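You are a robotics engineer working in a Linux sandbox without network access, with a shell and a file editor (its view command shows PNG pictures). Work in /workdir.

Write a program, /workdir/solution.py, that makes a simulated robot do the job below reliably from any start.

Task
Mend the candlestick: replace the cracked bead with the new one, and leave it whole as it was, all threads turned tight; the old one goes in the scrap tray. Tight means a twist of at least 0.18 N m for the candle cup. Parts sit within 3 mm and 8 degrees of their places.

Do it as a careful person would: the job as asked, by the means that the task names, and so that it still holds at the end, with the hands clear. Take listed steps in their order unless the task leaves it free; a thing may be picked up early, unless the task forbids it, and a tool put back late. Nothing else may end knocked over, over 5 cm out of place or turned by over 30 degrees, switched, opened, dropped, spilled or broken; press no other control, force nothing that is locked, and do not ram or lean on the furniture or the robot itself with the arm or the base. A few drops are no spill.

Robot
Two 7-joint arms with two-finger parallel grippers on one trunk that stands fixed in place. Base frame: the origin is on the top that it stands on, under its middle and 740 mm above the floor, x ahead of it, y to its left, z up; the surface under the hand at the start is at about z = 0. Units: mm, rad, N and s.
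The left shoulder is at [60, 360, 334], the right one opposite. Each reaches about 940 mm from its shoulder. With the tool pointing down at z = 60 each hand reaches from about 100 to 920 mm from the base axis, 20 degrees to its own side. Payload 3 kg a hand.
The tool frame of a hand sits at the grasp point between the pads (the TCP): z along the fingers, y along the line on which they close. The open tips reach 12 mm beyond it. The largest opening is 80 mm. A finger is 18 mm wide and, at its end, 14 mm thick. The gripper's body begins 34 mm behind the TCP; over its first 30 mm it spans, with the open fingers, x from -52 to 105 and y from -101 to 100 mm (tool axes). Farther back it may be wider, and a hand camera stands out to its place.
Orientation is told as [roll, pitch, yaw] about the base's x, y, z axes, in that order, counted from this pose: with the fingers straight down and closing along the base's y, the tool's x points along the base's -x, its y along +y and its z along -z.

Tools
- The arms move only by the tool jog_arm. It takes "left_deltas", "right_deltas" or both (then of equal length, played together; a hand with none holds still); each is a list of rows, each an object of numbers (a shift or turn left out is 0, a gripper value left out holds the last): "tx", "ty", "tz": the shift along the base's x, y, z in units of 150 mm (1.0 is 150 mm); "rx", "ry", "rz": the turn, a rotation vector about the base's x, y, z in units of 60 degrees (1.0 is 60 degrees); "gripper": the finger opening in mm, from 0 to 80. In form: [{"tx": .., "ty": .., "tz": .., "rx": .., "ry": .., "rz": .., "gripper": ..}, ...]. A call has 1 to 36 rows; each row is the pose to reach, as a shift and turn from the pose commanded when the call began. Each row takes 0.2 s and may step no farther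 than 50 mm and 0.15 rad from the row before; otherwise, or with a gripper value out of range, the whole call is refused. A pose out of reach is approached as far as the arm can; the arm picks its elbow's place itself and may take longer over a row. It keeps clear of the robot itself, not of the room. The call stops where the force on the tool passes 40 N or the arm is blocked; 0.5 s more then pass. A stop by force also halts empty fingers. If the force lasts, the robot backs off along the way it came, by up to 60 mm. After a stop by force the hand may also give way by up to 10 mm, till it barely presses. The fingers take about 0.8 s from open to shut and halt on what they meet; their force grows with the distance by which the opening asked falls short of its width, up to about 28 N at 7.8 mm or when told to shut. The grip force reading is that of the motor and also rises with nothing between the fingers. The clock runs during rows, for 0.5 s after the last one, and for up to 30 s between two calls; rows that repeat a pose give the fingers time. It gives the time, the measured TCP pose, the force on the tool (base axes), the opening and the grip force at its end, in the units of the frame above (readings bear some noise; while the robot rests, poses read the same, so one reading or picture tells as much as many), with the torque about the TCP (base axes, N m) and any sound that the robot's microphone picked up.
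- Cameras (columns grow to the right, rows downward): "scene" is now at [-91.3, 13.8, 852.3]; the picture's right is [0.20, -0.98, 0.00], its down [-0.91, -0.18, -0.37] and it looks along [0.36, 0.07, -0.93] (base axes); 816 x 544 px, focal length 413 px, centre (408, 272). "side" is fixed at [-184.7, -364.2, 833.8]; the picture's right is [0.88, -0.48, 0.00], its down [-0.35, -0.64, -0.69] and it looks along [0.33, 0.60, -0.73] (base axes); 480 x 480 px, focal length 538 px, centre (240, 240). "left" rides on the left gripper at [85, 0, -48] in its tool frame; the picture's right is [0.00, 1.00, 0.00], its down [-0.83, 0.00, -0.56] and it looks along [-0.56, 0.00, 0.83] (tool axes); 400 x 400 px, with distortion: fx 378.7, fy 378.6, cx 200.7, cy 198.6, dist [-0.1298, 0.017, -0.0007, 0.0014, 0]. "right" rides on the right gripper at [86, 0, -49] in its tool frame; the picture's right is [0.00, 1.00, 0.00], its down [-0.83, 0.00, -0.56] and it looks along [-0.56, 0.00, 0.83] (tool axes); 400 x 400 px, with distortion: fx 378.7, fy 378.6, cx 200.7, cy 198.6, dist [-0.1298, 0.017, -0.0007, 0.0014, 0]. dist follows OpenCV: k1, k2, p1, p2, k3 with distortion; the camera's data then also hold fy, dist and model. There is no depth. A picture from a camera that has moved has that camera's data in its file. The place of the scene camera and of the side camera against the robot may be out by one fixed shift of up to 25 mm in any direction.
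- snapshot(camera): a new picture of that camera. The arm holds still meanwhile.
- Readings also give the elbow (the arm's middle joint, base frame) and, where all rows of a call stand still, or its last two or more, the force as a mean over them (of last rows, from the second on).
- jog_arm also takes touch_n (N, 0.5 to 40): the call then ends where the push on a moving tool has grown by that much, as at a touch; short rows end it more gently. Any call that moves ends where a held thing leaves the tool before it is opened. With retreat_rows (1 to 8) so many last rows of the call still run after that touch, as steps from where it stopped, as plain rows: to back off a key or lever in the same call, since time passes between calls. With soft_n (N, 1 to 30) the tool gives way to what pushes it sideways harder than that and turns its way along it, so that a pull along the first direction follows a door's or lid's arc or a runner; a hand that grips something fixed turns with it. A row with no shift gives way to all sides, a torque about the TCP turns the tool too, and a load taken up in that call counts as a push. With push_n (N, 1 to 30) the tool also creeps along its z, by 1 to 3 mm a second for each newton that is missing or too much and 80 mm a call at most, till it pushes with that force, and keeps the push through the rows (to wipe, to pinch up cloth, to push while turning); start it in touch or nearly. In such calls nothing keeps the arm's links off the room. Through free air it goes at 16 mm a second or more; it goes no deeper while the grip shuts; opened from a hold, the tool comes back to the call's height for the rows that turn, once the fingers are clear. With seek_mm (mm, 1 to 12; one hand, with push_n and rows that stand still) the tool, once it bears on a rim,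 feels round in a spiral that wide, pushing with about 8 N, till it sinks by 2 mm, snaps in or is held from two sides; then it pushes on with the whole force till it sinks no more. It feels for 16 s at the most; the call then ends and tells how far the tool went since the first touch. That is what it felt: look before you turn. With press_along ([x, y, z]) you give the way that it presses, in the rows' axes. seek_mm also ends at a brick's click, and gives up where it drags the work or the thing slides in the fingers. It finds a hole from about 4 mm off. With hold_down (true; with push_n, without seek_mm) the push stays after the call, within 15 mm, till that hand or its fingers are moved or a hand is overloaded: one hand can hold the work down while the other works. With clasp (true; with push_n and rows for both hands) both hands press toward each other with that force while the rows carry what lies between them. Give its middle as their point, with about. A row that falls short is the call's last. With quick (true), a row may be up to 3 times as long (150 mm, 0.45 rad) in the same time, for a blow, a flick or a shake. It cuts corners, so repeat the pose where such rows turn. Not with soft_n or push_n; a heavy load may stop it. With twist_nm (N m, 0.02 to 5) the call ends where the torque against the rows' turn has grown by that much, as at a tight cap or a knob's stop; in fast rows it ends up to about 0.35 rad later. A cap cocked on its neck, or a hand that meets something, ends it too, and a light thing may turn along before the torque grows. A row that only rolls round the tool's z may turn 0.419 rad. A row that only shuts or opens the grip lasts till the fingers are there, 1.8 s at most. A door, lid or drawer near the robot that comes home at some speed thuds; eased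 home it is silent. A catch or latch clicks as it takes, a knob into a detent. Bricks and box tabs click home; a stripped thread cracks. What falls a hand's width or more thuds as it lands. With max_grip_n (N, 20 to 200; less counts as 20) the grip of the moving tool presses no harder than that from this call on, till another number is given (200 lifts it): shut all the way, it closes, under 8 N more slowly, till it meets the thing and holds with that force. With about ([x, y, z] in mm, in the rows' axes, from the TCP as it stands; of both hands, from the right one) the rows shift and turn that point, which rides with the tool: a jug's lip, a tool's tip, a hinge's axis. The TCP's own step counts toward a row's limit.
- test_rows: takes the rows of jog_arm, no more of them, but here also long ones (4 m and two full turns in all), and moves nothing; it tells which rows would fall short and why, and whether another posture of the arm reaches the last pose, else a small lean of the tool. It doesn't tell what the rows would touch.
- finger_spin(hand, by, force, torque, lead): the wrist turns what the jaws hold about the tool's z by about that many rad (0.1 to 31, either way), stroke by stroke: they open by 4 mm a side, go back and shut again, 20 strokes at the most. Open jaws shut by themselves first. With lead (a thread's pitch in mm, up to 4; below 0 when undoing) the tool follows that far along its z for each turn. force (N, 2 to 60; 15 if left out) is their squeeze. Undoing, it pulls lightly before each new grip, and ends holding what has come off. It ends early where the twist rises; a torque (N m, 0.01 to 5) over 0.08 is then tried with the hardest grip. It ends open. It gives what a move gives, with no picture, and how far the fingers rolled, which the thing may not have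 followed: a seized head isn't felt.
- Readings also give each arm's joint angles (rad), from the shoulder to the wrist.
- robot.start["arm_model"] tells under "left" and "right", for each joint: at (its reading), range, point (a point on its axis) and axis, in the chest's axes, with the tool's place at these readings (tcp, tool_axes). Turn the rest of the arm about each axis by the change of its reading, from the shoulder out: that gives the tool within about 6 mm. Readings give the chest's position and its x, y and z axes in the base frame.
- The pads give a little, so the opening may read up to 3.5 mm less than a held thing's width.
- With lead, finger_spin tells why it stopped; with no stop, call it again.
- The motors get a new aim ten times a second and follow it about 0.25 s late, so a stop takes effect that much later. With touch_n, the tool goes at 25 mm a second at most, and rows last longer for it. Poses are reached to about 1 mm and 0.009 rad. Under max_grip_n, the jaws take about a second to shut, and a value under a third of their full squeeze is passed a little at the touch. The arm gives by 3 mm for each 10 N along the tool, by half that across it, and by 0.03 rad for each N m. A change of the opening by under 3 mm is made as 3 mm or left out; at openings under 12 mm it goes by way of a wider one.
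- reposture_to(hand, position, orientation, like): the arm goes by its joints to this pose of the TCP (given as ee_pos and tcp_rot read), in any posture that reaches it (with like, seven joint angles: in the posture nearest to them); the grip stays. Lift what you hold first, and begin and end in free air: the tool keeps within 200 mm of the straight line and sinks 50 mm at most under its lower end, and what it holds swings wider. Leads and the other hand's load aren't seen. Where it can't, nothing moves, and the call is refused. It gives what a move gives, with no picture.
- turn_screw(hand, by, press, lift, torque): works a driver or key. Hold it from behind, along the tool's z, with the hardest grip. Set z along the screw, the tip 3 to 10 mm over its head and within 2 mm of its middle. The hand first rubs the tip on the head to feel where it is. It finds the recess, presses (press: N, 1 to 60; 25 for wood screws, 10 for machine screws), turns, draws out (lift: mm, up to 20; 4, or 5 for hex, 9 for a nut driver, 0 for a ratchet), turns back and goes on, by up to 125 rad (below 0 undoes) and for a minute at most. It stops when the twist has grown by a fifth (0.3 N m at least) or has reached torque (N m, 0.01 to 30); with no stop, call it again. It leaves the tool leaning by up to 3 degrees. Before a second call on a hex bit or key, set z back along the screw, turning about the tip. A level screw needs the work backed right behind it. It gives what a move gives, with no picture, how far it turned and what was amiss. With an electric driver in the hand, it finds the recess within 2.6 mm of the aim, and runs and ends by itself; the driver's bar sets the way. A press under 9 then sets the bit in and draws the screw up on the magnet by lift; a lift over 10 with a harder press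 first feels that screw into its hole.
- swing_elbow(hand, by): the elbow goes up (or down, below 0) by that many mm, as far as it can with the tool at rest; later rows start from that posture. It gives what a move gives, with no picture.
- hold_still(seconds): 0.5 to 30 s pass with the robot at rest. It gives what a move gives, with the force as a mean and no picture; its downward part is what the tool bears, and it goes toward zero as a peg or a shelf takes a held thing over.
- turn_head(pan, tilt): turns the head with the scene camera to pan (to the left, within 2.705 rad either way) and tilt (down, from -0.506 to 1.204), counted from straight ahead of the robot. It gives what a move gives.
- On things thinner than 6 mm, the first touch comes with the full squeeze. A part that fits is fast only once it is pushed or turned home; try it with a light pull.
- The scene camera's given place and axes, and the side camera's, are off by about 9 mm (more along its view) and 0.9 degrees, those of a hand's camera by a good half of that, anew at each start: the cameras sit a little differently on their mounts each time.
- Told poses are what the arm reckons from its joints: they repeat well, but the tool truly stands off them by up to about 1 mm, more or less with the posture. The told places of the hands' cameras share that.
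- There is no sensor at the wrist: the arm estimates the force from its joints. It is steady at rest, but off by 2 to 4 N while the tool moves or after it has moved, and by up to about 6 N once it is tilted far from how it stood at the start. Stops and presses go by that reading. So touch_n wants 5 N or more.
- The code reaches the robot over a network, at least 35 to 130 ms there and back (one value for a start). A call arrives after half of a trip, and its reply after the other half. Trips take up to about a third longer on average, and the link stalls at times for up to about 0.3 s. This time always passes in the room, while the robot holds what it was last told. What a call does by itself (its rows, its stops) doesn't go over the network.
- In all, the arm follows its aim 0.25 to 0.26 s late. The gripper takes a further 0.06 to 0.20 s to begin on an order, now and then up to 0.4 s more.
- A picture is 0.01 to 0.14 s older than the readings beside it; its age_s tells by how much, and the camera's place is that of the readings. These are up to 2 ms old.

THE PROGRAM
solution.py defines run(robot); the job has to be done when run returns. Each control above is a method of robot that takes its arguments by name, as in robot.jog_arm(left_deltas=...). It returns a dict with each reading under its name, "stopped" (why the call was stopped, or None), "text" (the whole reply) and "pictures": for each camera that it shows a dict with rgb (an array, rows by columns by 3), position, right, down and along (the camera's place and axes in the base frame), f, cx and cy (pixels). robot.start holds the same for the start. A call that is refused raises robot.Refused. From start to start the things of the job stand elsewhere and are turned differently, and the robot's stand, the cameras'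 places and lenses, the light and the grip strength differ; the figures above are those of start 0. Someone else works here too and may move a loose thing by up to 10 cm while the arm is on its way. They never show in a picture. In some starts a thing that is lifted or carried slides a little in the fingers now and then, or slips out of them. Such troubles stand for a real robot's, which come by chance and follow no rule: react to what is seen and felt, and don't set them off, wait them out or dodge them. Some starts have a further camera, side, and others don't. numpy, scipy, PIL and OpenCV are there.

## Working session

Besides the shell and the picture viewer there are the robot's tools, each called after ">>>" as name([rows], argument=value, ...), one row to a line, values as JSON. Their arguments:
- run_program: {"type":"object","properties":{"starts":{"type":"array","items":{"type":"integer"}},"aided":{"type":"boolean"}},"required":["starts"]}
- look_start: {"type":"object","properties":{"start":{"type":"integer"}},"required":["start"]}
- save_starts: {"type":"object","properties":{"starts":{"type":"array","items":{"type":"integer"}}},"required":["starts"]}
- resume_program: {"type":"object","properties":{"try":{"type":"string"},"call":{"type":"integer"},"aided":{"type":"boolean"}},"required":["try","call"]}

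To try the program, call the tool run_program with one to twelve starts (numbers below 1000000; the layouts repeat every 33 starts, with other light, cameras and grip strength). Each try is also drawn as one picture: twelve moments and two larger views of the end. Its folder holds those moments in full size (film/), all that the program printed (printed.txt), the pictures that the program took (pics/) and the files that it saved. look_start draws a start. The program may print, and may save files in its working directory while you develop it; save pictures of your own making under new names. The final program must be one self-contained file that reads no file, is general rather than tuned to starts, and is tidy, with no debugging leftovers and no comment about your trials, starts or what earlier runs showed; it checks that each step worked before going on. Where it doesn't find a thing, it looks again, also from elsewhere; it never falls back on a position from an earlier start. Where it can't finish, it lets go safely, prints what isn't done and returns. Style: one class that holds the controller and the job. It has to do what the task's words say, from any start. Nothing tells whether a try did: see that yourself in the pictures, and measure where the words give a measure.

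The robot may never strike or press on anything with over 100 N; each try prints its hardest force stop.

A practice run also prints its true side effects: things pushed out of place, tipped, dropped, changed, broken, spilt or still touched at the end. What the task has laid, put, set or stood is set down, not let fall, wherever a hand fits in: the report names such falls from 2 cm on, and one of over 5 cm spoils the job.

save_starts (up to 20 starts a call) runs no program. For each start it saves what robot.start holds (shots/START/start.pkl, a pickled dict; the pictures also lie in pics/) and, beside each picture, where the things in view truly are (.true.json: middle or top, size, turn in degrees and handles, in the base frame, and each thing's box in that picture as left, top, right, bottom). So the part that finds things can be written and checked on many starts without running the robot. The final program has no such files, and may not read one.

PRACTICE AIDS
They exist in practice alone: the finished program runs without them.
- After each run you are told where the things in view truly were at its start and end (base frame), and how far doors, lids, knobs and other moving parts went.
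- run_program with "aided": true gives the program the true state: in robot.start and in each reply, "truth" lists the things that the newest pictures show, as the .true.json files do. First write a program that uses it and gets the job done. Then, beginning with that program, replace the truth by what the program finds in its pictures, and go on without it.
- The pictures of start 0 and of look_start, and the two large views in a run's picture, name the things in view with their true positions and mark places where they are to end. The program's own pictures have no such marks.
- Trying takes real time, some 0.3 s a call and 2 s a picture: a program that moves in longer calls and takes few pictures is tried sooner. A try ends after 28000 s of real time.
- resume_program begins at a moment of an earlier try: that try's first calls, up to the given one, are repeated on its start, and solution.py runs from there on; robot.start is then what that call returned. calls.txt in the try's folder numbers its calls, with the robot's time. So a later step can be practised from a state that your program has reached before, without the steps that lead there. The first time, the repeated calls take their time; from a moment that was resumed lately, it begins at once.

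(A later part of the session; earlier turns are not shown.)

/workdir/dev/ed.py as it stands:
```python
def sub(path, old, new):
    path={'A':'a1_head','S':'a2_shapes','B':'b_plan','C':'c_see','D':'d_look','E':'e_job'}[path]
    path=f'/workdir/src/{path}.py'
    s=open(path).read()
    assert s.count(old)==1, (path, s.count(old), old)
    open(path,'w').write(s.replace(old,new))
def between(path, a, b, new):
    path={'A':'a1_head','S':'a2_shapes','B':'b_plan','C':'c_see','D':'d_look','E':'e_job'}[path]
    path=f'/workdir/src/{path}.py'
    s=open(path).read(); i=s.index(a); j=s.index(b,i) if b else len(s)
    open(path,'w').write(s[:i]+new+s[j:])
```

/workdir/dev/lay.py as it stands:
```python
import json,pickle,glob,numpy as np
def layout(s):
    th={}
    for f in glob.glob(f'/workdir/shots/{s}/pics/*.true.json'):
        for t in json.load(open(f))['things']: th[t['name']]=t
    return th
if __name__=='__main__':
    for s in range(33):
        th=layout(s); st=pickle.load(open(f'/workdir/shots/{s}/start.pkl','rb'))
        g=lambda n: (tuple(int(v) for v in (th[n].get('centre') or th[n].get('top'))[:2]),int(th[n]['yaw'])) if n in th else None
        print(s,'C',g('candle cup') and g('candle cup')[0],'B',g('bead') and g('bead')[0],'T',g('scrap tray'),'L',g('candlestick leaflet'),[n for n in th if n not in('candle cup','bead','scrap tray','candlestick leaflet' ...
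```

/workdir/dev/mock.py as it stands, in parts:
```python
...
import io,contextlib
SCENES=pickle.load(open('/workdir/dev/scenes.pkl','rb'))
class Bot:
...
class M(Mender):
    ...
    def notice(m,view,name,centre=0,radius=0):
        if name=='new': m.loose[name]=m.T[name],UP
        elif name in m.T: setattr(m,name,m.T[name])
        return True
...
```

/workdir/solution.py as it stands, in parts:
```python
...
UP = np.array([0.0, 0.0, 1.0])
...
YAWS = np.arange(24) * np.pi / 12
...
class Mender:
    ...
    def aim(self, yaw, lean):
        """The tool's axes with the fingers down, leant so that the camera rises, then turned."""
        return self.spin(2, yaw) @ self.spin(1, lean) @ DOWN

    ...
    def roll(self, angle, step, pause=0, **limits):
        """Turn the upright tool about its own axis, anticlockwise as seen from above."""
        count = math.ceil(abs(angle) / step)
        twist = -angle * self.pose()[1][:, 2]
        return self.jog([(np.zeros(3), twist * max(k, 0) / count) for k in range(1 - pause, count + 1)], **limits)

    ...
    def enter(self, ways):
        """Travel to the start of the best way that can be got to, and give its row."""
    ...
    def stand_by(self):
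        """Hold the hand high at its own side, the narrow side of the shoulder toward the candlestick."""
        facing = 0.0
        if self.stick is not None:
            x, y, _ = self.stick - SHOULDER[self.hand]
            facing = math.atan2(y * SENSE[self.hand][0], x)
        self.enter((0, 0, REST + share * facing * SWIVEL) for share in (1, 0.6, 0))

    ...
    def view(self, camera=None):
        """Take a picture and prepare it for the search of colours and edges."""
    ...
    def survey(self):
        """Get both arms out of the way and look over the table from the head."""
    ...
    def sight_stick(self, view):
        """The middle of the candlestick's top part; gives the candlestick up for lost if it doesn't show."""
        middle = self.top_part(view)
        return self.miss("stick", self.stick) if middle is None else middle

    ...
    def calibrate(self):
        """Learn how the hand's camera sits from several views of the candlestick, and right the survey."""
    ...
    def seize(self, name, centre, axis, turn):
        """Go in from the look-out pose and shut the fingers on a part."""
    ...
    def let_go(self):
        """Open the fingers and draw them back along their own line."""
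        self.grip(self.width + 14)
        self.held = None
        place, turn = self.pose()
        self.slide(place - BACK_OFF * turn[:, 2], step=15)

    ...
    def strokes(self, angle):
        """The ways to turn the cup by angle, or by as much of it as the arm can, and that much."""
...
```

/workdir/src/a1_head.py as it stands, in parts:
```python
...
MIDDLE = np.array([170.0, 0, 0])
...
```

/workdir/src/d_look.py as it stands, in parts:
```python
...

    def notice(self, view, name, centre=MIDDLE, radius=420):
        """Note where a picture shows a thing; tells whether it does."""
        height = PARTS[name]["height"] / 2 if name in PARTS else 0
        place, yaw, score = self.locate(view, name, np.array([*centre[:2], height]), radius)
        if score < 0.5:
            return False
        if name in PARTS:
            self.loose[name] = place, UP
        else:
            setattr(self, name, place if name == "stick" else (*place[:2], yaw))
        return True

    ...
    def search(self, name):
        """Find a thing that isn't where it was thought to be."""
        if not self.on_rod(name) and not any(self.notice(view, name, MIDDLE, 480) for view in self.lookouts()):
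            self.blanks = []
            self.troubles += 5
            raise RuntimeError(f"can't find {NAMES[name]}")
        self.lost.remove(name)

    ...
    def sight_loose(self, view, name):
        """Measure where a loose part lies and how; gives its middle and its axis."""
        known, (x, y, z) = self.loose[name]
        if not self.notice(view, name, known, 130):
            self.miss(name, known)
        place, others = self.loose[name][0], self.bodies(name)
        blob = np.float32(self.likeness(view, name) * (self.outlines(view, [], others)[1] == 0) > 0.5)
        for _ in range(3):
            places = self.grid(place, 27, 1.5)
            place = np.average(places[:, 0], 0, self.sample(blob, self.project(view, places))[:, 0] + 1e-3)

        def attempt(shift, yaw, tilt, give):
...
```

```bash
cd /workdir; grep "locate new" runs/0[34]*/log.txt | python3 -c "
import sys,re,numpy as np
for l in sys.stdin:
    m=re.search(r'locate (\w+) \(\[(.*?)\], .*?, (.*?)\) true \[(.*?)\]',l)
    if not m or '(old)' in l: continue
    p=np.array(eval(m.group(2)));t=np.array(eval(m.group(4)));s=float(m.group(3))
    if s>.6 and not (np.linalg.norm((p-t)[:2])<25 and t[2]<40): print(l.strip()[:140])" | head -12
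cat > /tmp/e.py <<'EOF'
import sys,re; sys.path.insert(0,'/workdir/dev')
from ed import *
sub('D','def notice(self, view, name, centre=MIDDLE, radius=420):','def notice(self, view, name, centre=MIDDLE, radius=420, least=0.5):')
sub('D','if score < 0.5:','if score < least:')
sub('D','if not self.notice(view, name, known, 130):','if not self.notice(view, name, known, 130, 0.35):')
EOF
python3 /tmp/e.py; cd dev; time python3 mock.py 2>&1 | cut -c1-200
```

```text
runs/031_start107/log.txt:      locate new ([61.08, 39.33, 18.0], 0.00, 0.85) true [91, 43, 18] y16 t0
runs/033_start47/log.txt:      locate new ([110.61, 152.09, 18.0], 0.00, 0.98) true [111, 109, 18] y-142 t0
runs/033_start48/log.txt:      locate new ([124.13, 59.31, 18.0], 0.00, 0.87) true [109, 39, 18] y-77 t0
runs/033_start52/log.txt:      locate new ([20.03, -67.4, 18.0], 0.00, 0.92) true [39, -87, 18] y-162 t0
runs/034_start119/log.txt:      locate new ([63.99, 170.86, 18.0], 0.00, 0.98) true [34, 154, 18] y-144 t0
runs/034_start25/log.txt:      locate new ([110.42, -41.05, 18.0], 0.00, 0.90) true [89, -62, 18] y156 t0
runs/035_start47/log.txt:      locate new ([110.72, 152.14, 18.0], 0.00, 0.98) true [111, 109, 18] y-142 t0
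runs/035_start48/log.txt:      locate new ([124.03, 59.26, 18.0], 0.00, 0.88) true [109, 39, 18] y-77 t0
runs/035_start52/log.txt:      locate new ([20.04, -67.36, 18.0], 0.00, 0.92) true [39, -87, 18] y-162 t0
runs/043_start135/log.txt:      locate new ([248.93, -151.66, 18.0], 0.00, 0.96) true [222, -159, 18] y121 t0
runs/043_start136/log.txt:      locate new ([129.86, -26.45, 18.0], 0.00, 0.96) true [155, -8, 18] y24 t0
runs/043_start138/log.txt:      locate new ([-8.21, 96.83, 18.0], 0.00, 0.98) true [18, 92, 18] y170 t0
1 OK [189.  42.] [247. -98.] r calls 286 path 53 flips 0 limit 0 tr 0 16s parks 3 [(180, 150), (240, -210), (270, -330), (43, -156)] 
0 OK [265. 124.] [ 84. 128.] r calls 289 path 54 flips 0 limit 0 tr 0 16s parks 3 [(240, 0), (330, -90), (330, -210), (172, -121)] 
2 OK [  53. -144.] [268. -89.] l calls 285 path 55 flips 0 limit 0 tr 0 12s parks 3 [(180, -150), (180, 60), (150, -60), (230, -318)] 
3 OK [264. -37.] [ 222. -159.] l calls 279 path 46 flips 0 limit 0 tr 0 14s parks 3 [(360, -210), (210, 150), (270, -330), (61, -137)] 
4 OK [184. 111.] [155.  -8.] r calls 301 path 70 flips 0 limit 0 tr 0 15s parks 3 [(240, 270), (330, -210), (270, -300), (154, -183)] 
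5 OK [277. -24.] [185. 107.] l calls 275 path 44 flips 2 limit 0 tr 0 14s parks 3 [(240, -150), (330, -150), (300, 210), (102, -164)] 
6 OK [177. 141.] [18. 92.] r calls 302 path 71 flips 4 limit 0 tr 0 16s parks 3 [(210, 30), (300, -90), (270, -180), (139, -86)] 
7 OK [215. 126.] [90. -3.] r calls 298 path 54 flips 0 limit 0 tr 0 17s parks 4 [(240, 0), (210, -120), (330, -90), (40, -154), (270, -210)] 
8 OK [164. 241.] [91. 43.] r calls 464 path 42 flips 0 limit 0 tr 0 12s parks 3 [(240, 120), (150, 120), (210, 30), (179, -139)] 
9 OK [100. 134.] [124.  26.] r calls 284 path 55 flips 0 limit 0 tr 0 13s parks 3 [(240, 150), (210, -120), (210, 270), (58, -150)] 
10 OK [156. 127.] [108. -20.] r calls 298 path 65 flips 0 limit 0 tr 0 18s parks 3 [(210, -30), (300, -90), (360, -180), (144, -161)] 
11 OK [237. -67.] [  45. -158.] l calls 277 path 43 flips 3 limit 0 tr 0 18s parks 3 [(300, 60), (180, 60), (210, 180), (211, -224)] 
12 OK [169. 142.] [153.  13.] r calls 282 path 48 flips 0 limit 0 tr 0 16s parks 3 [(270, 90), (240, -90), (240, -210), (71, -157)] 
13 OK [130. 146.] [181.   3.] r calls 281 path 49 flips 0 limit 0 tr 0 14s parks 3 [(240, 210), (210, -150), (180, -90), (67, -167)] 
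15 OK [240. -79.] [109.  39.] l calls 276 path 42 flips 0 limit 0 tr 0 18s parks 3 [(270, 60), (270, -210), (270, 180), (85, 163)] 
14 OK [238. -16.] [111. 109.] l calls 276 path 50 flips 0 limit 0 tr 0 19s parks 3 [(210, -150), (300, -120), (330, 210), (74, -141)] 
16 OK [ 50. 183.] [222. 125.] r calls 333 path 69 flips 0 limit 0 tr 0 16s parks 3 [(270, 240), (180, -150), (330, -210), (145, -6)] 
17 OK [100. 157.] [129. -31.] r calls 284 path 52 flips 0 limit 0 tr 0 16s parks 3 [(210, 90), (270, -30), (300, -150), (137, -166)] 
19 OK [138.  25.] [ 39. -87.] r calls 276 path 45 flips 0 limit 0 tr 0 11s parks 3 [(180, 210), (180, -180), (90, -150), (70, 202)] 
18 OK [ 91. 205.] [175.  48.] r calls 489 path 64 flips 0 limit 0 tr 1 13s parks 3 [(210, 180), (210, 300), (330, -210), (155, -139)] take.le cali!l take.ri cali unsc*20 park take.sm park take.fl park
21 OK [127. 133.] [195.  21.] r calls 294 path 63 flips 0 limit 0 tr 0 11s parks 3 [(270, 300), (240, -90), (300, -330), (144, -157)] 
20 OK [122.   3.] [ 34. 154.] r calls 295 path 63 flips 0 limit 0 tr 0 14s parks 3 [(180, 120), (300, -210), (270, -300), (45, -161)] 
22 OK [204. 142.] [231. -48.] r calls 285 path 48 flips 0 limit 0 tr 0 14s parks 3 [(270, 60), (330, -30), (360, -210), (225, -161)] 
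23 OK [194. 147.] [166. -47.] r calls 297 path 67 flips 0 limit 0 tr 0 16s parks 3 [(240, 270), (330, -150), (240, -180), (101, -177)] 
24 OK [109. 109.] [239.  66.] r calls 295 path 69 flips 0 limit 0 tr 0 13s parks 3 [(210, 180), (240, -60), (300, -330), (152, -147)] 
25 OK [226. 109.] [ 89. -62.] r calls 276 path 44 flips 0 limit 0 tr 0 12s parks 3 [(270, 240), (360, -150), (240, -210), (199, -67)] 
27 OK [  18. -173.] [108. -75.] l calls 293 path 56 flips 0 limit 0 tr 0 11s parks 3 [(180, -180), (180, -90), (180, 180), (157, 52)] 
26 OK [266.   6.] [133. -25.] r calls 275 path 41 flips 2 limit 0 tr 0 14s parks 3 [(180, 120), (300, 120), (240, -180), (74, -167)] 
28 OK [257.  18.] [  67. -121.] r calls 272 path 40 flips 0 limit 0 tr 0 12s parks 3 [(210, 150), (150, 30), (90, 150), (226, -152)] 
29 OK [127.  44.] [160. -84.] r calls 278 path 46 flips 0 limit 0 tr 0 13s parks 3 [(210, 150), (240, -180), (270, -30), (80, -191)] 
30 OK [195. 108.] [  11. -120.] r calls 285 path 53 flips 8 limit 0 tr 0 11s parks 3 [(270, 240), (420, 210), (420, 300), (197, -53)] 
31 OK [ 79. 165.] [210.  39.] r calls 296 path 62 flips 0 limit 0 tr 0 13s parks 3 [(210, 180), (210, 300), (270, -330), (176, -115)] 
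32 OK [164. 113.] [212.  -8.] r calls 284 path 58 flips 0 limit 0 tr 0 13s parks 3 [(270, 240), (210, -150), (330, -120), (46, -164)] 
real	4m1.483s
user	7m10.563s
sys	0m19.265s
```

```bash
cd /workdir; python3 - <<'EOF'
import re,glob
for f in sorted(glob.glob('runs/04[345]*/log.txt')):
    L=open(f).read().split('\n'); ys=[]; out=[]; prev=None
    y0=None
    for i,l in enumerate(L):
        if 'push_n' in l:
            m=re.search(r'foot \[(.*?)\] y(-?\d+)',l); y=int(m.group(2))
        m=re.search(r'^   stick .* true \[(.*?)\] y(-?\d+)',l)
        if m:
            y=int(m.group(2)); 
            if prev is not None and abs((y-prev+180)%360-180)>=1: out.append(f'{step}{(y-prev+180)%360-180:+d}')
            prev=y; y0=y if y0 is None else y0
            step=cur
        m=re.match(r'\[\d+\] t=.* cpu=\d+ (\w+)',l)
        if m: cur=m.group(1)[:2]
        if l.startswith('   wound'): tw=l
    print(f.split('/')[1],(prev-y0+180)%360-180,' '.join(out),'|',tw.strip()[:60], tw.strip()[-9:])
EOF
```

```text
043_start123 -17 un+3 un+1 ti-4 ti-2 ti-1 ti-2 ti-1 ti-3 ti-1 ti-2 ti-5 | wound 19.97 twists (0.23) M [0.23, 0.01, 0] rel 328.0 rel 328.0
043_start129 -12 un+1 th+1 ti-1 ti-1 ti-7 ti-5 | wound 19.97 twists (0.39) M [-0.08, -0.06, 0] rel 67.0  rel 67.0
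043_start134 1 un+1 un+1 un+1 un+1 un+1 ti-1 ti-1 ti-2 | wound 19.75 twists (0.28) M [-0.04, -0.14, 0] rel 116.0 rel 116.0
043_start135 -6 un+1 ti-2 ti-5 | wound 19.75 twists (0.55) M [-0.12, 0.06, 0] rel 164.0 rel 164.0
043_start136 -11 un+1 un+1 un+1 un+1 ti-1 ti-2 ti-4 ti-8 | wound 19.97 twists (0.32) M [0.04, -0.09, 0] rel 93.0  rel 93.0
043_start137 -9 un+1 ti-1 ti-4 ti-5 | wound 19.75 twists (0.46) M [0.11, -0.12, 0] rel 47.0  rel 47.0
043_start138 -5 un+1 un+1 ti-4 ti-3 | wound 19.75 twists (0.48) M [0.0, -0.11, 0] rel 294.0 rel 294.0
043_start139 -12 un+1 un+1 ti-1 ti-1 ti-1 ti-3 ti-6 ti-2 | wound 19.97 twists (0.39) M [-0.08, -0.19, 0] rel 120.0 rel 120.0
043_start140 -7 ti-1 ti-2 ti-4 | wound 19.97 twists (0.24, 0.25) M [0.04, -0.17, 0] rel 163.0 rel 163.0
043_start141 -6 un+1 ti-1 ti-1 ti-2 ti-3 | wound 19.75 twists (0.47) M [-0.02, -0.05, 0] rel 147.0 rel 147.0
043_start142 -17 un+2 un+1 un+1 ti-1 ti-2 ti-5 ti-7 ti-6 | wound 19.97 twists (0.49) M [0.04, -0.12, 0] rel 325.0 rel 325.0
043_start143 -12 ti-1 ti-3 ti-3 ti-5 | wound 19.97 twists (0.42) M [0.01, -0.01, 0] rel 177.0 rel 177.0
044_start144 -7 un+1 ti-1 ti-7 | wound 19.75 twists (0.23) M [0.1, -0.08, 0] rel 313.0 rel 313.0
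044_start145 -11 un+1 ti-1 ti-3 ti-4 ti-4 | wound 19.97 twists (0.29, 0.30) M [-0.03, -0.16, 0] rel 165. rel 165.0
044_start146 -18 un+1 ti-1 ti-3 ti-7 ti-8 | wound 19.97 twists (0.32) M [-0.08, 0.18, 0] rel 56.0  rel 56.0
044_start147 -6 un+1 ti-1 ti-2 ti-4 | wound 19.75 twists (0.36) M [0.17, -0.06, 0] rel 150.0 rel 150.0
044_start148 -10 ti-1 ti-1 ti-1 ti-1 ti-2 ti-4 | wound 19.75 twists (0.30) M [0.13, 0.04, 0] rel 43.0  rel 43.0
044_start149 -5 ti-1 ti-1 ti-3 | wound 19.75 twists (0.47) M [-0.05, -0.3, 0] rel 60.0  rel 60.0
044_start150 -5 un+1 un+1 ti-1 ti-1 ti-2 ti-3 | wound 19.75 twists (0.42) M [0.19, 0.11, 0] rel 340.0 rel 340.0
044_start151 -12 un+1 ti-1 ti-1 ti-1 ti-4 ti-6 | wound 19.75 twists (0.33) M [-0.32, -0.34, 0] rel 89.0  rel 89.0
044_start152 -22 un+1 un+1 ti-2 ti-3 ti-4 ti-4 ti-1 ti-4 ti-6 | wound 19.97 twists (0.34) M [0.05, -0.04, 0] rel 136.0 rel 136.0
044_start153 -10 un+1 un+1 un+1 ti-1 ti-1 ti-1 ti-2 ti-8 | wound 19.75 twists (0.31) M [0.04, -0.05, 0] rel 30.0  rel 30.0
044_start159 -2 un+1 un+1 ti-1 ti-3 | wound 19.75 twists (0.37) M [0.08, -0.25, 0] rel 120.0 rel 120.0
044_start162 -8 un+2 un+1 un+1 th-1 ti-4 ti-3 ti-4 | wound 19.75 twists (0.57) M [-0.14, -0.31, 0] rel 188.0 rel 188.0
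045_start153 -9 un+2 un+1 ti-1 ti-2 ti-1 ti-1 ti-7 | wound 19.75 twists (0.48) M [-0.08, -0.04, 0] rel 295.0 rel 295.0
045_start154 -11 un+1 un+1 ti-1 ti-4 ti-2 ti-2 ti-4 | wound 19.97 twists (0.28) M [0.07, 0.05, 0] rel 275.0 rel 275.0
045_start155 -5 ti-5 | wound 19.75 twists (0.25) M [-0.03, -0.01, 0] rel 81.0  rel 81.0
045_start156 -12 un+1 ti-1 ti-4 ti-8 | wound 19.75 twists (0.41) M [-0.03, -0.1, 0] rel 164.0 rel 164.0
045_start157 -9 un+1 ti-2 ti-2 ti-6 | wound 19.75 twists (0.30) M [-0.1, -0.13, 0] rel 298.0 rel 298.0
045_start158 -3 un+1 un+1 ti-1 ti-4 | wound 19.75 twists (0.46) M [0.05, 0.09, 0] rel 234.0 rel 234.0
045_start160 -16 un+1 ti-1 ti-1 ti-1 ti-4 ti-3 ti-7 | wound 20.19 twists (0.23) M [0.03, -0.03, 0] rel 63.0  rel 63.0
045_start161 -11 th-1 ti-2 ti-8 | wound 19.75 twists (0.25) M [0.09, -0.07, 0] rel 0.0 ] rel 0.0
045_start162 -7 un+1 un+1 un+1 ti-1 ti-1 ti-2 ti-2 ti-4 | wound 19.75 twists (0.34) M [-0.22, -0.22, 0] rel 187.0 rel 187.0
045_start163 -6 un+1 ti-1 ti-6 | wound 19.75 twists (0.29) M [-0.2, -0.07, 0] rel 73.0  rel 73.0
045_start164 -4 un+1 un+1 ti-1 ti-2 ti-3 | wound 19.75 twists (0.27) M [-0.13, -0.2, 0] rel 85.0  rel 85.0
045_start165 -13 un+2 un+1 un+1 ti-1 ti-5 ti-4 ti-7 | wound 19.97 twists (0.47) M [0.02, 0.0, 0] rel 188.0 rel 188.0
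```

```bash
cd /workdir; cat > exp/p13.py <<'EOF'


def prepare(m):
    def only():
        m.survey(); m.calibrate()
        ways, span = m.strokes(-0.9)
        turn = m.aim(YAWS[m.enter(ways)], 0.0)
        m.seize("cup", m.sight_stick(m.view()), UP, turn)
        m.held = None
        m.roll(-0.9, 0.06)
        m.let_go()
        m.stand_by()
    m.run = only
EOF
cat src/*.py dev/log.py exp/p13.py > solution.py
```

```text
(no output)
```

>>> run_program(starts=[205], aided=true)

```text
start 205: the program ran to its end; ended at 60 s after 33 calls; force stops 0; side effects: none; picture: runs/051_start205/film.png
truly, at the start (base frame, mm): candlestick foot middle [215.0, 126.0, 81.0], turned -154.0 degrees; large bead middle [215.0, 126.0, 51.0], turned -154.0 degrees; bead middle [90.0, -3.0, 18.0], turned 27.0 degrees; flat bead middle [215.0, 126.0, 117.0], turned -154.0 degrees; small bead middle [215.0, 126.0, 140.0], turned -154.0 degrees; candle cup middle [215.0, 126.0, 173.0], turned -154.0 degrees; cracked bead middle [215.0, 126.0, 90.0], turned -154.0 degrees; scrap tray top [40.0, -154.0, 4.0], turned -58.0 degrees; candlestick leaflet middle [440.0, 206.0, 133.0], turned -87.0 degrees
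truly, at the end (base frame, mm): candlestick foot middle [214.0, 126.0, 81.0], turned 158.0 degrees; large bead middle [214.0, 126.0, 51.0], turned 158.0 degrees; bead middle [90.0, -3.0, 18.0], turned 27.0 degrees; flat bead middle [214.0, 126.0, 117.0], turned 158.0 degrees; small bead middle [214.0, 126.0, 140.0], turned 158.0 degrees; candle cup middle [214.0, 126.0, 173.0], turned 155.0 degrees; cracked bead middle [214.0, 126.0, 90.0], turned 158.0 degrees; scrap tray top [40.0, -154.0, 4.0], turned -58.0 degrees; candlestick leaflet middle [440.0, 206.0, 133.0], turned -87.0 degrees
```

```bash
cd /workdir; cat src/*.py dev/log.py > solution.py; cat dev/steps.sh
```

```text
#!/bin/bash
for d in runs/$1_start*; do echo -n "${d#*start}: "; grep -E "^\[[0-9]+\] t=|^Trouble" $d/log.txt | awk '/^Trouble/{printf "!! "; next}{printf "%s%s ", substr($4,1,4), ($5=="()"?"":substr($5,2,2))}' | sed -E 's/surv stan stan stan //; s/(unsc )+/U /g; s/(tigh )+/T /g'; echo; done
```

>>> run_program(starts=[202,203,211,206,212,213,214,215,216,217,218,219], aided=true)

```text
start 202: the program ran to its end; ended at 583 s after 363 calls; force stops 0; side effects: none; picture: runs/052_start202/film.png
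truly, at the start (base frame, mm): candlestick foot middle [184.0, 111.0, 81.0], turned -17.0 degrees; large bead middle [184.0, 111.0, 51.0], turned -17.0 degrees; bead middle [155.0, -8.0, 18.0], turned 24.0 degrees; flat bead middle [184.0, 111.0, 117.0], turned -17.0 degrees; small bead middle [184.0, 111.0, 140.0], turned -17.0 degrees; candle cup middle [184.0, 111.0, 173.0], turned -17.0 degrees; cracked bead middle [184.0, 111.0, 90.0], turned -17.0 degrees; scrap tray top [154.0, -183.0, 4.0], turned 67.0 degrees; candlestick leaflet middle [403.0, 108.0, 133.0], turned -102.0 degrees
truly, at the end (base frame, mm): candlestick foot middle [190.0, 114.0, 81.0], turned -33.0 degrees; large bead middle [190.0, 115.0, 51.0], turned -32.0 degrees; bead middle [190.0, 115.0, 90.0], turned 127.0 degrees; flat bead middle [190.0, 114.0, 117.0], turned -18.0 degrees; small bead middle [190.0, 114.0, 140.0], turned -37.0 degrees; candle cup middle [190.0, 114.0, 173.0], turned 69.0 degrees; cracked bead middle [152.0, -182.0, 22.0], turned -76.0 degrees; scrap tray top [154.0, -183.0, 4.0], turned 67.0 degrees
1 The candlestick is mended.

start 203: the program ran to its end; ended at 543 s after 329 calls; force stops 0; side effects: none; picture: runs/052_start203/film.png
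truly, at the start (base frame, mm): candlestick foot middle [277.0, -24.0, 81.0], turned -83.0 degrees; large bead middle [277.0, -24.0, 51.0], turned -83.0 degrees; bead middle [185.0, 107.0, 18.0], turned -81.0 degrees; flat bead middle [277.0, -24.0, 117.0], turned -83.0 degrees; small bead middle [277.0, -24.0, 140.0], turned -83.0 degrees; candle cup middle [277.0, -24.0, 173.0], turned -83.0 degrees; cracked bead middle [277.0, -24.0, 90.0], turned -83.0 degrees; scrap tray top [102.0, -164.0, 4.0], turned 177.0 degrees; candlestick leaflet middle [497.0, 57.0, 133.0], turned -88.0 degrees
truly, at the end (base frame, mm): candlestick foot middle [279.0, -27.0, 81.0], turned -87.0 degrees; large bead middle [279.0, -27.0, 51.0], turned -87.0 degrees; bead middle [279.0, -26.0, 90.0], turned 138.0 degrees; flat bead middle [279.0, -26.0, 117.0], turned -102.0 degrees; small bead middle [279.0, -26.0, 140.0], turned -101.0 degrees; candle cup middle [279.0, -27.0, 173.0], turned -14.0 degrees; cracked bead middle [103.0, -166.0, 22.0], turned 157.0 degrees; scrap tray top [102.0, -164.0, 4.0], turned 177.0 degrees
1 The candlestick is mended.

start 211: the program ran to its end; ended at 566 s after 348 calls; force stops 0; side effects: none; picture: runs/052_start211/film.png
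truly, at the start (base frame, mm): candlestick foot middle [130.0, 146.0, 81.0], turned -75.0 degrees; large bead middle [130.0, 146.0, 51.0], turned -75.0 degrees; bead middle [181.0, 3.0, 18.0], turned 179.0 degrees; flat bead middle [130.0, 146.0, 117.0], turned -75.0 degrees; small bead middle [130.0, 146.0, 140.0], turned -75.0 degrees; candle cup middle [130.0, 146.0, 173.0], turned -75.0 degrees; cracked bead middle [130.0, 146.0, 90.0], turned -75.0 degrees; scrap tray top [67.0, -167.0, 4.0], turned -99.0 degrees; candlestick leaflet middle [432.0, -40.0, 133.0], turned -70.0 degrees
truly, at the end (base frame, mm): candlestick foot middle [130.0, 148.0, 81.0], turned -84.0 degrees; large bead middle [130.0, 148.0, 51.0], turned -84.0 degrees; bead middle [130.0, 148.0, 90.0], turned -161.0 degrees; flat bead middle [130.0, 148.0, 117.0], turned -83.0 degrees; small bead middle [130.0, 148.0, 140.0], turned -143.0 degrees; candle cup middle [130.0, 148.0, 173.0], turned 108.0 degrees; cracked bead middle [65.0, -168.0, 22.0], turned -29.0 degrees; scrap tray top [67.0, -167.0, 4.0], turned -99.0 degrees
1 The candlestick is mended.

start 206: the program ran to its end; ended at 1072 s after 688 calls; force stops 0; side effects: none; picture: runs/052_start206/film.png
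truly, at the start (base frame, mm): candlestick foot middle [164.0, 241.0, 81.0], turned -118.0 degrees; large bead middle [164.0, 241.0, 51.0], turned -118.0 degrees; bead middle [91.0, 43.0, 18.0], turned 16.0 degrees; flat bead middle [164.0, 241.0, 117.0], turned -118.0 degrees; small bead middle [164.0, 241.0, 140.0], turned -118.0 degrees; candle cup middle [164.0, 241.0, 173.0], turned -118.0 degrees; cracked bead middle [164.0, 241.0, 90.0], turned -118.0 degrees; scrap tray top [179.0, -139.0, 4.0], turned 116.0 degrees; candlestick leaflet middle [475.0, 83.0, 133.0], turned -78.0 degrees
truly, at the end (base frame, mm): candlestick foot middle [163.0, 251.0, 81.0], turned -129.0 degrees; large bead middle [162.0, 251.0, 51.0], turned -129.0 degrees; bead middle [163.0, 252.0, 90.0], turned -34.0 degrees; flat bead middle [163.0, 252.0, 117.0], turned -159.0 degrees; small bead middle [163.0, 252.0, 140.0], turned 156.0 degrees; candle cup middle [163.0, 251.0, 173.0], turned -101.0 degrees; cracked bead middle [177.0, -139.0, 22.0], turned -41.0 degrees; scrap tray top [179.0, -139.0, 4.0], turned 116.0 degrees
4 Trouble: the new bead didn't go down the rod.
4 Trouble: the flat bead didn't go down the rod.
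1 Trouble: the left arm has too few views of the candlestick.
1 The candlestick is mended.

start 212: the program ran to its end; ended at 549 s after 359 calls; force stops 0; side effects: none; picture: runs/052_start212/film.png
truly, at the start (base frame, mm): candlestick foot middle [238.0, -16.0, 81.0], turned -75.0 degrees; large bead middle [238.0, -16.0, 51.0], turned -75.0 degrees; bead middle [111.0, 109.0, 18.0], turned -142.0 degrees; flat bead middle [238.0, -16.0, 117.0], turned -75.0 degrees; small bead middle [238.0, -16.0, 140.0], turned -75.0 degrees; candle cup middle [238.0, -16.0, 173.0], turned -75.0 degrees; cracked bead middle [238.0, -16.0, 90.0], turned -75.0 degrees; scrap tray top [74.0, -141.0, 4.0], turned 104.0 degrees; candlestick leaflet middle [474.0, -90.0, 133.0], turned -83.0 degrees
truly, at the end (base frame, mm): candlestick foot middle [240.0, -11.0, 81.0], turned -91.0 degrees; large bead middle [240.0, -11.0, 51.0], turned -91.0 degrees; bead middle [240.0, -11.0, 90.0], turned -99.0 degrees; flat bead middle [240.0, -12.0, 117.0], turned -77.0 degrees; small bead middle [240.0, -12.0, 140.0], turned -85.0 degrees; candle cup middle [240.0, -11.0, 173.0], turned -38.0 degrees; cracked bead middle [73.0, -142.0, 22.0], turned -164.0 degrees; scrap tray top [74.0, -141.0, 4.0], turned 104.0 degrees
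1 The candlestick is mended.

start 213: the program ran to its end; ended at 514 s after 331 calls; force stops 0; side effects: none; picture: runs/052_start213/film.png
truly, at the start (base frame, mm): candlestick foot middle [240.0, -79.0, 81.0], turned 134.0 degrees; large bead middle [240.0, -79.0, 51.0], turned 134.0 degrees; bead middle [109.0, 39.0, 18.0], turned -77.0 degrees; flat bead middle [240.0, -79.0, 117.0], turned 134.0 degrees; small bead middle [240.0, -79.0, 140.0], turned 134.0 degrees; candle cup middle [240.0, -79.0, 173.0], turned 134.0 degrees; cracked bead middle [240.0, -79.0, 90.0], turned 134.0 degrees; scrap tray top [85.0, 163.0, 4.0], turned 119.0 degrees
truly, at the end (base frame, mm): candlestick foot middle [243.0, -84.0, 81.0], turned 131.0 degrees; large bead middle [243.0, -84.0, 51.0], turned 131.0 degrees; bead middle [243.0, -85.0, 90.0], turned -54.0 degrees; flat bead middle [242.0, -85.0, 117.0], turned -156.0 degrees; small bead middle [242.0, -84.0, 140.0], turned 65.0 degrees; candle cup middle [243.0, -84.0, 173.0], turned -6.0 degrees; cracked bead middle [82.0, 164.0, 22.0], turned 123.0 degrees; scrap tray top [85.0, 163.0, 4.0], turned 119.0 degrees
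1 The candlestick is mended.

start 214: the program ran to its end; ended at 622 s after 404 calls; force stops 0; side effects: none; picture: runs/052_start214/film.png
truly, at the start (base frame, mm): candlestick foot middle [50.0, 183.0, 81.0], turned -75.0 degrees; large bead middle [50.0, 183.0, 51.0], turned -75.0 degrees; bead middle [222.0, 125.0, 18.0], turned -70.0 degrees; flat bead middle [50.0, 183.0, 117.0], turned -75.0 degrees; small bead middle [50.0, 183.0, 140.0], turned -75.0 degrees; candle cup middle [50.0, 183.0, 173.0], turned -75.0 degrees; cracked bead middle [50.0, 183.0, 90.0], turned -75.0 degrees; scrap tray top [145.0, -6.0, 4.0], turned -19.0 degrees; candlestick leaflet middle [413.0, 91.0, 133.0], turned -100.0 degrees
truly, at the end (base frame, mm): candlestick foot middle [47.0, 191.0, 81.0], turned -87.0 degrees; large bead middle [47.0, 191.0, 51.0], turned -87.0 degrees; bead middle [47.0, 192.0, 90.0], turned 78.0 degrees; flat bead middle [47.0, 192.0, 117.0], turned -129.0 degrees; small bead middle [47.0, 192.0, 140.0], turned -85.0 degrees; candle cup middle [47.0, 191.0, 173.0], turned -29.0 degrees; cracked bead middle [146.0, -9.0, 22.0], turned 35.0 degrees; scrap tray top [145.0, -6.0, 4.0], turned -19.0 degrees
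1 The candlestick is mended.

start 215: the program ran to its end; ended at 556 s after 345 calls; force stops 0; side effects: none; picture: runs/052_start215/film.png
truly, at the start (base frame, mm): candlestick foot middle [100.0, 157.0, 81.0], turned -99.0 degrees; large bead middle [100.0, 157.0, 51.0], turned -99.0 degrees; bead middle [129.0, -31.0, 18.0], turned 69.0 degrees; flat bead middle [100.0, 157.0, 117.0], turned -99.0 degrees; small bead middle [100.0, 157.0, 140.0], turned -99.0 degrees; candle cup middle [100.0, 157.0, 173.0], turned -99.0 degrees; cracked bead middle [100.0, 157.0, 90.0], turned -99.0 degrees; scrap tray top [137.0, -166.0, 4.0], turned -128.0 degrees; candlestick leaflet middle [436.0, 148.0, 133.0], turned -84.0 degrees
truly, at the end (base frame, mm): candlestick foot middle [96.0, 166.0, 81.0], turned -113.0 degrees; large bead middle [96.0, 166.0, 51.0], turned -113.0 degrees; bead middle [96.0, 166.0, 90.0], turned 7.0 degrees; flat bead middle [96.0, 167.0, 117.0], turned -115.0 degrees; small bead middle [96.0, 166.0, 140.0], turned -116.0 degrees; candle cup middle [96.0, 166.0, 173.0], turned -58.0 degrees; cracked bead middle [134.0, -165.0, 22.0], turned -94.0 degrees; scrap tray top [137.0, -166.0, 4.0], turned -128.0 degrees
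1 The candlestick is mended.

start 216: the program ran to its end; ended at 826 s after 564 calls; force stops 0; side effects: none; picture: runs/052_start216/film.png
truly, at the start (base frame, mm): candlestick foot middle [91.0, 205.0, 81.0], turned -102.0 degrees; large bead middle [91.0, 205.0, 51.0], turned -102.0 degrees; bead middle [175.0, 48.0, 18.0], turned -65.0 degrees; flat bead middle [91.0, 205.0, 117.0], turned -102.0 degrees; small bead middle [91.0, 205.0, 140.0], turned -102.0 degrees; candle cup middle [91.0, 205.0, 173.0], turned -102.0 degrees; cracked bead middle [91.0, 205.0, 90.0], turned -102.0 degrees; scrap tray top [155.0, -139.0, 4.0], turned -163.0 degrees; candlestick leaflet middle [413.0, 108.0, 133.0], turned -100.0 degrees
truly, at the end (base frame, mm): candlestick foot middle [88.0, 210.0, 81.0], turned -106.0 degrees; large bead middle [88.0, 210.0, 51.0], turned -106.0 degrees; bead middle [88.0, 210.0, 90.0], turned 166.0 degrees; flat bead middle [88.0, 210.0, 117.0], turned -106.0 degrees; small bead middle [88.0, 210.0, 140.0], turned -106.0 degrees; candle cup middle [88.0, 210.0, 173.0], turned -109.0 degrees; cracked bead middle [155.0, -140.0, 22.0], turned 38.0 degrees; scrap tray top [155.0, -139.0, 4.0], turned -163.0 degrees
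1 Trouble: the left arm has too few views of the candlestick.
1 The candlestick is mended.

start 217: the program ran to its end; ended at 529 s after 336 calls; force stops 0; side effects: none; picture: runs/052_start217/film.png
truly, at the start (base frame, mm): candlestick foot middle [138.0, 25.0, 81.0], turned 70.0 degrees; large bead middle [138.0, 25.0, 51.0], turned 70.0 degrees; bead middle [39.0, -87.0, 18.0], turned -162.0 degrees; flat bead middle [138.0, 25.0, 117.0], turned 70.0 degrees; small bead middle [138.0, 25.0, 140.0], turned 70.0 degrees; candle cup middle [138.0, 25.0, 173.0], turned 70.0 degrees; cracked bead middle [138.0, 25.0, 90.0], turned 70.0 degrees; scrap tray top [70.0, 202.0, 4.0], turned -169.0 degrees
truly, at the end (base frame, mm): candlestick foot middle [137.0, 27.0, 81.0], turned 66.0 degrees; large bead middle [137.0, 27.0, 51.0], turned 66.0 degrees; bead middle [137.0, 27.0, 90.0], turned -137.0 degrees; flat bead middle [137.0, 27.0, 117.0], turned 66.0 degrees; small bead middle [136.0, 27.0, 140.0], turned 22.0 degrees; candle cup middle [137.0, 27.0, 173.0], turned 153.0 degrees; cracked bead middle [69.0, 198.0, 22.0], turned 11.0 degrees; scrap tray top [70.0, 202.0, 4.0], turned -169.0 degrees
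1 The candlestick is mended.

start 218: the program ran to its end; ended at 552 s after 348 calls; force stops 0; side effects: none; picture: runs/052_start218/film.png
truly, at the start (base frame, mm): candlestick foot middle [122.0, 3.0, 81.0], turned -85.0 degrees; large bead middle [122.0, 3.0, 51.0], turned -85.0 degrees; bead middle [34.0, 154.0, 18.0], turned -144.0 degrees; flat bead middle [122.0, 3.0, 117.0], turned -85.0 degrees; small bead middle [122.0, 3.0, 140.0], turned -85.0 degrees; candle cup middle [122.0, 3.0, 173.0], turned -85.0 degrees; cracked bead middle [122.0, 3.0, 90.0], turned -85.0 degrees; scrap tray top [45.0, -161.0, 4.0], turned 102.0 degrees; candlestick leaflet middle [391.0, 97.0, 133.0], turned -103.0 degrees
truly, at the end (base frame, mm): candlestick foot middle [126.0, 11.0, 81.0], turned -104.0 degrees; large bead middle [126.0, 11.0, 51.0], turned -104.0 degrees; bead middle [126.0, 12.0, 90.0], turned -119.0 degrees; flat bead middle [126.0, 12.0, 117.0], turned -103.0 degrees; small bead middle [126.0, 12.0, 140.0], turned -104.0 degrees; candle cup middle [126.0, 11.0, 173.0], turned 25.0 degrees; cracked bead middle [43.0, -162.0, 22.0], turned -99.0 degrees; scrap tray top [45.0, -161.0, 4.0], turned 102.0 degrees
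1 The candlestick is mended.

start 219: the program ran to its end; ended at 555 s after 344 calls; force stops 0; side effects: none; picture: runs/052_start219/film.png
truly, at the start (base frame, mm): candlestick foot middle [127.0, 133.0, 81.0], turned -110.0 degrees; large bead middle [127.0, 133.0, 51.0], turned -110.0 degrees; bead middle [195.0, 21.0, 18.0], turned 37.0 degrees; flat bead middle [127.0, 133.0, 117.0], turned -110.0 degrees; small bead middle [127.0, 133.0, 140.0], turned -110.0 degrees; candle cup middle [127.0, 133.0, 173.0], turned -110.0 degrees; cracked bead middle [127.0, 133.0, 90.0], turned -110.0 degrees; scrap tray top [144.0, -157.0, 4.0], turned -61.0 degrees; candlestick leaflet middle [401.0, 0.0, 133.0], turned -92.0 degrees
truly, at the end (base frame, mm): candlestick foot middle [127.0, 138.0, 81.0], turned -119.0 degrees; large bead middle [127.0, 138.0, 51.0], turned -119.0 degrees; bead middle [127.0, 138.0, 90.0], turned -6.0 degrees; flat bead middle [127.0, 138.0, 117.0], turned -120.0 degrees; small bead middle [126.0, 138.0, 140.0], turned -127.0 degrees; candle cup middle [127.0, 138.0, 173.0], turned -177.0 degrees; cracked bead middle [143.0, -158.0, 22.0], turned -76.0 degrees; scrap tray top [144.0, -157.0, 4.0], turned -61.0 degrees
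1 The candlestick is mended.
```

```bash
cd /workdir; ls; wc -l src/*.py; cat dev/sh.sh; ls runs | tail -20
```

```text
dev
exp
mont.py
pics
runs
shots
solution.py
solution_base30.py
solution_plain36.py
solution_plain47.py
src
src_ctx10
src_ctx3
src_ctx4
src_ctx5
src_ctx6
src_ctx7
src_ctx8
src_ctx9
src_old
start0
summ.py
view
  112 src/a1_head.py
   25 src/a2_shapes.py
  442 src/b_plan.py
  273 src/c_see.py
  248 src/d_look.py
  427 src/e_job.py
 1527 total
#!/bin/bash
sed 's/stopped in row \([0-9]*\) ([a-z]* hand): the torque grew by the amount asked; the commanded pose is now the measured one/TW\1/; s/stopped in row \([0-9]*\) ([a-z]* hand): the force on the tool changed by as much as was asked[^[]*/TOUCH\1/; s/jog_arm //; s/^ *//; s/, /,/g' runs/$1/log.txt | grep -v "^route 2" | cut -c1-${2:-220}
047_start208
047_start209
047_start210
047_start211
048_start202
049_start202
050_start202
051_start205
052_start202
052_start203
052_start206
052_start211
052_start212
052_start213
052_start214
052_start215
052_start216
052_start217
052_start218
052_start219
```

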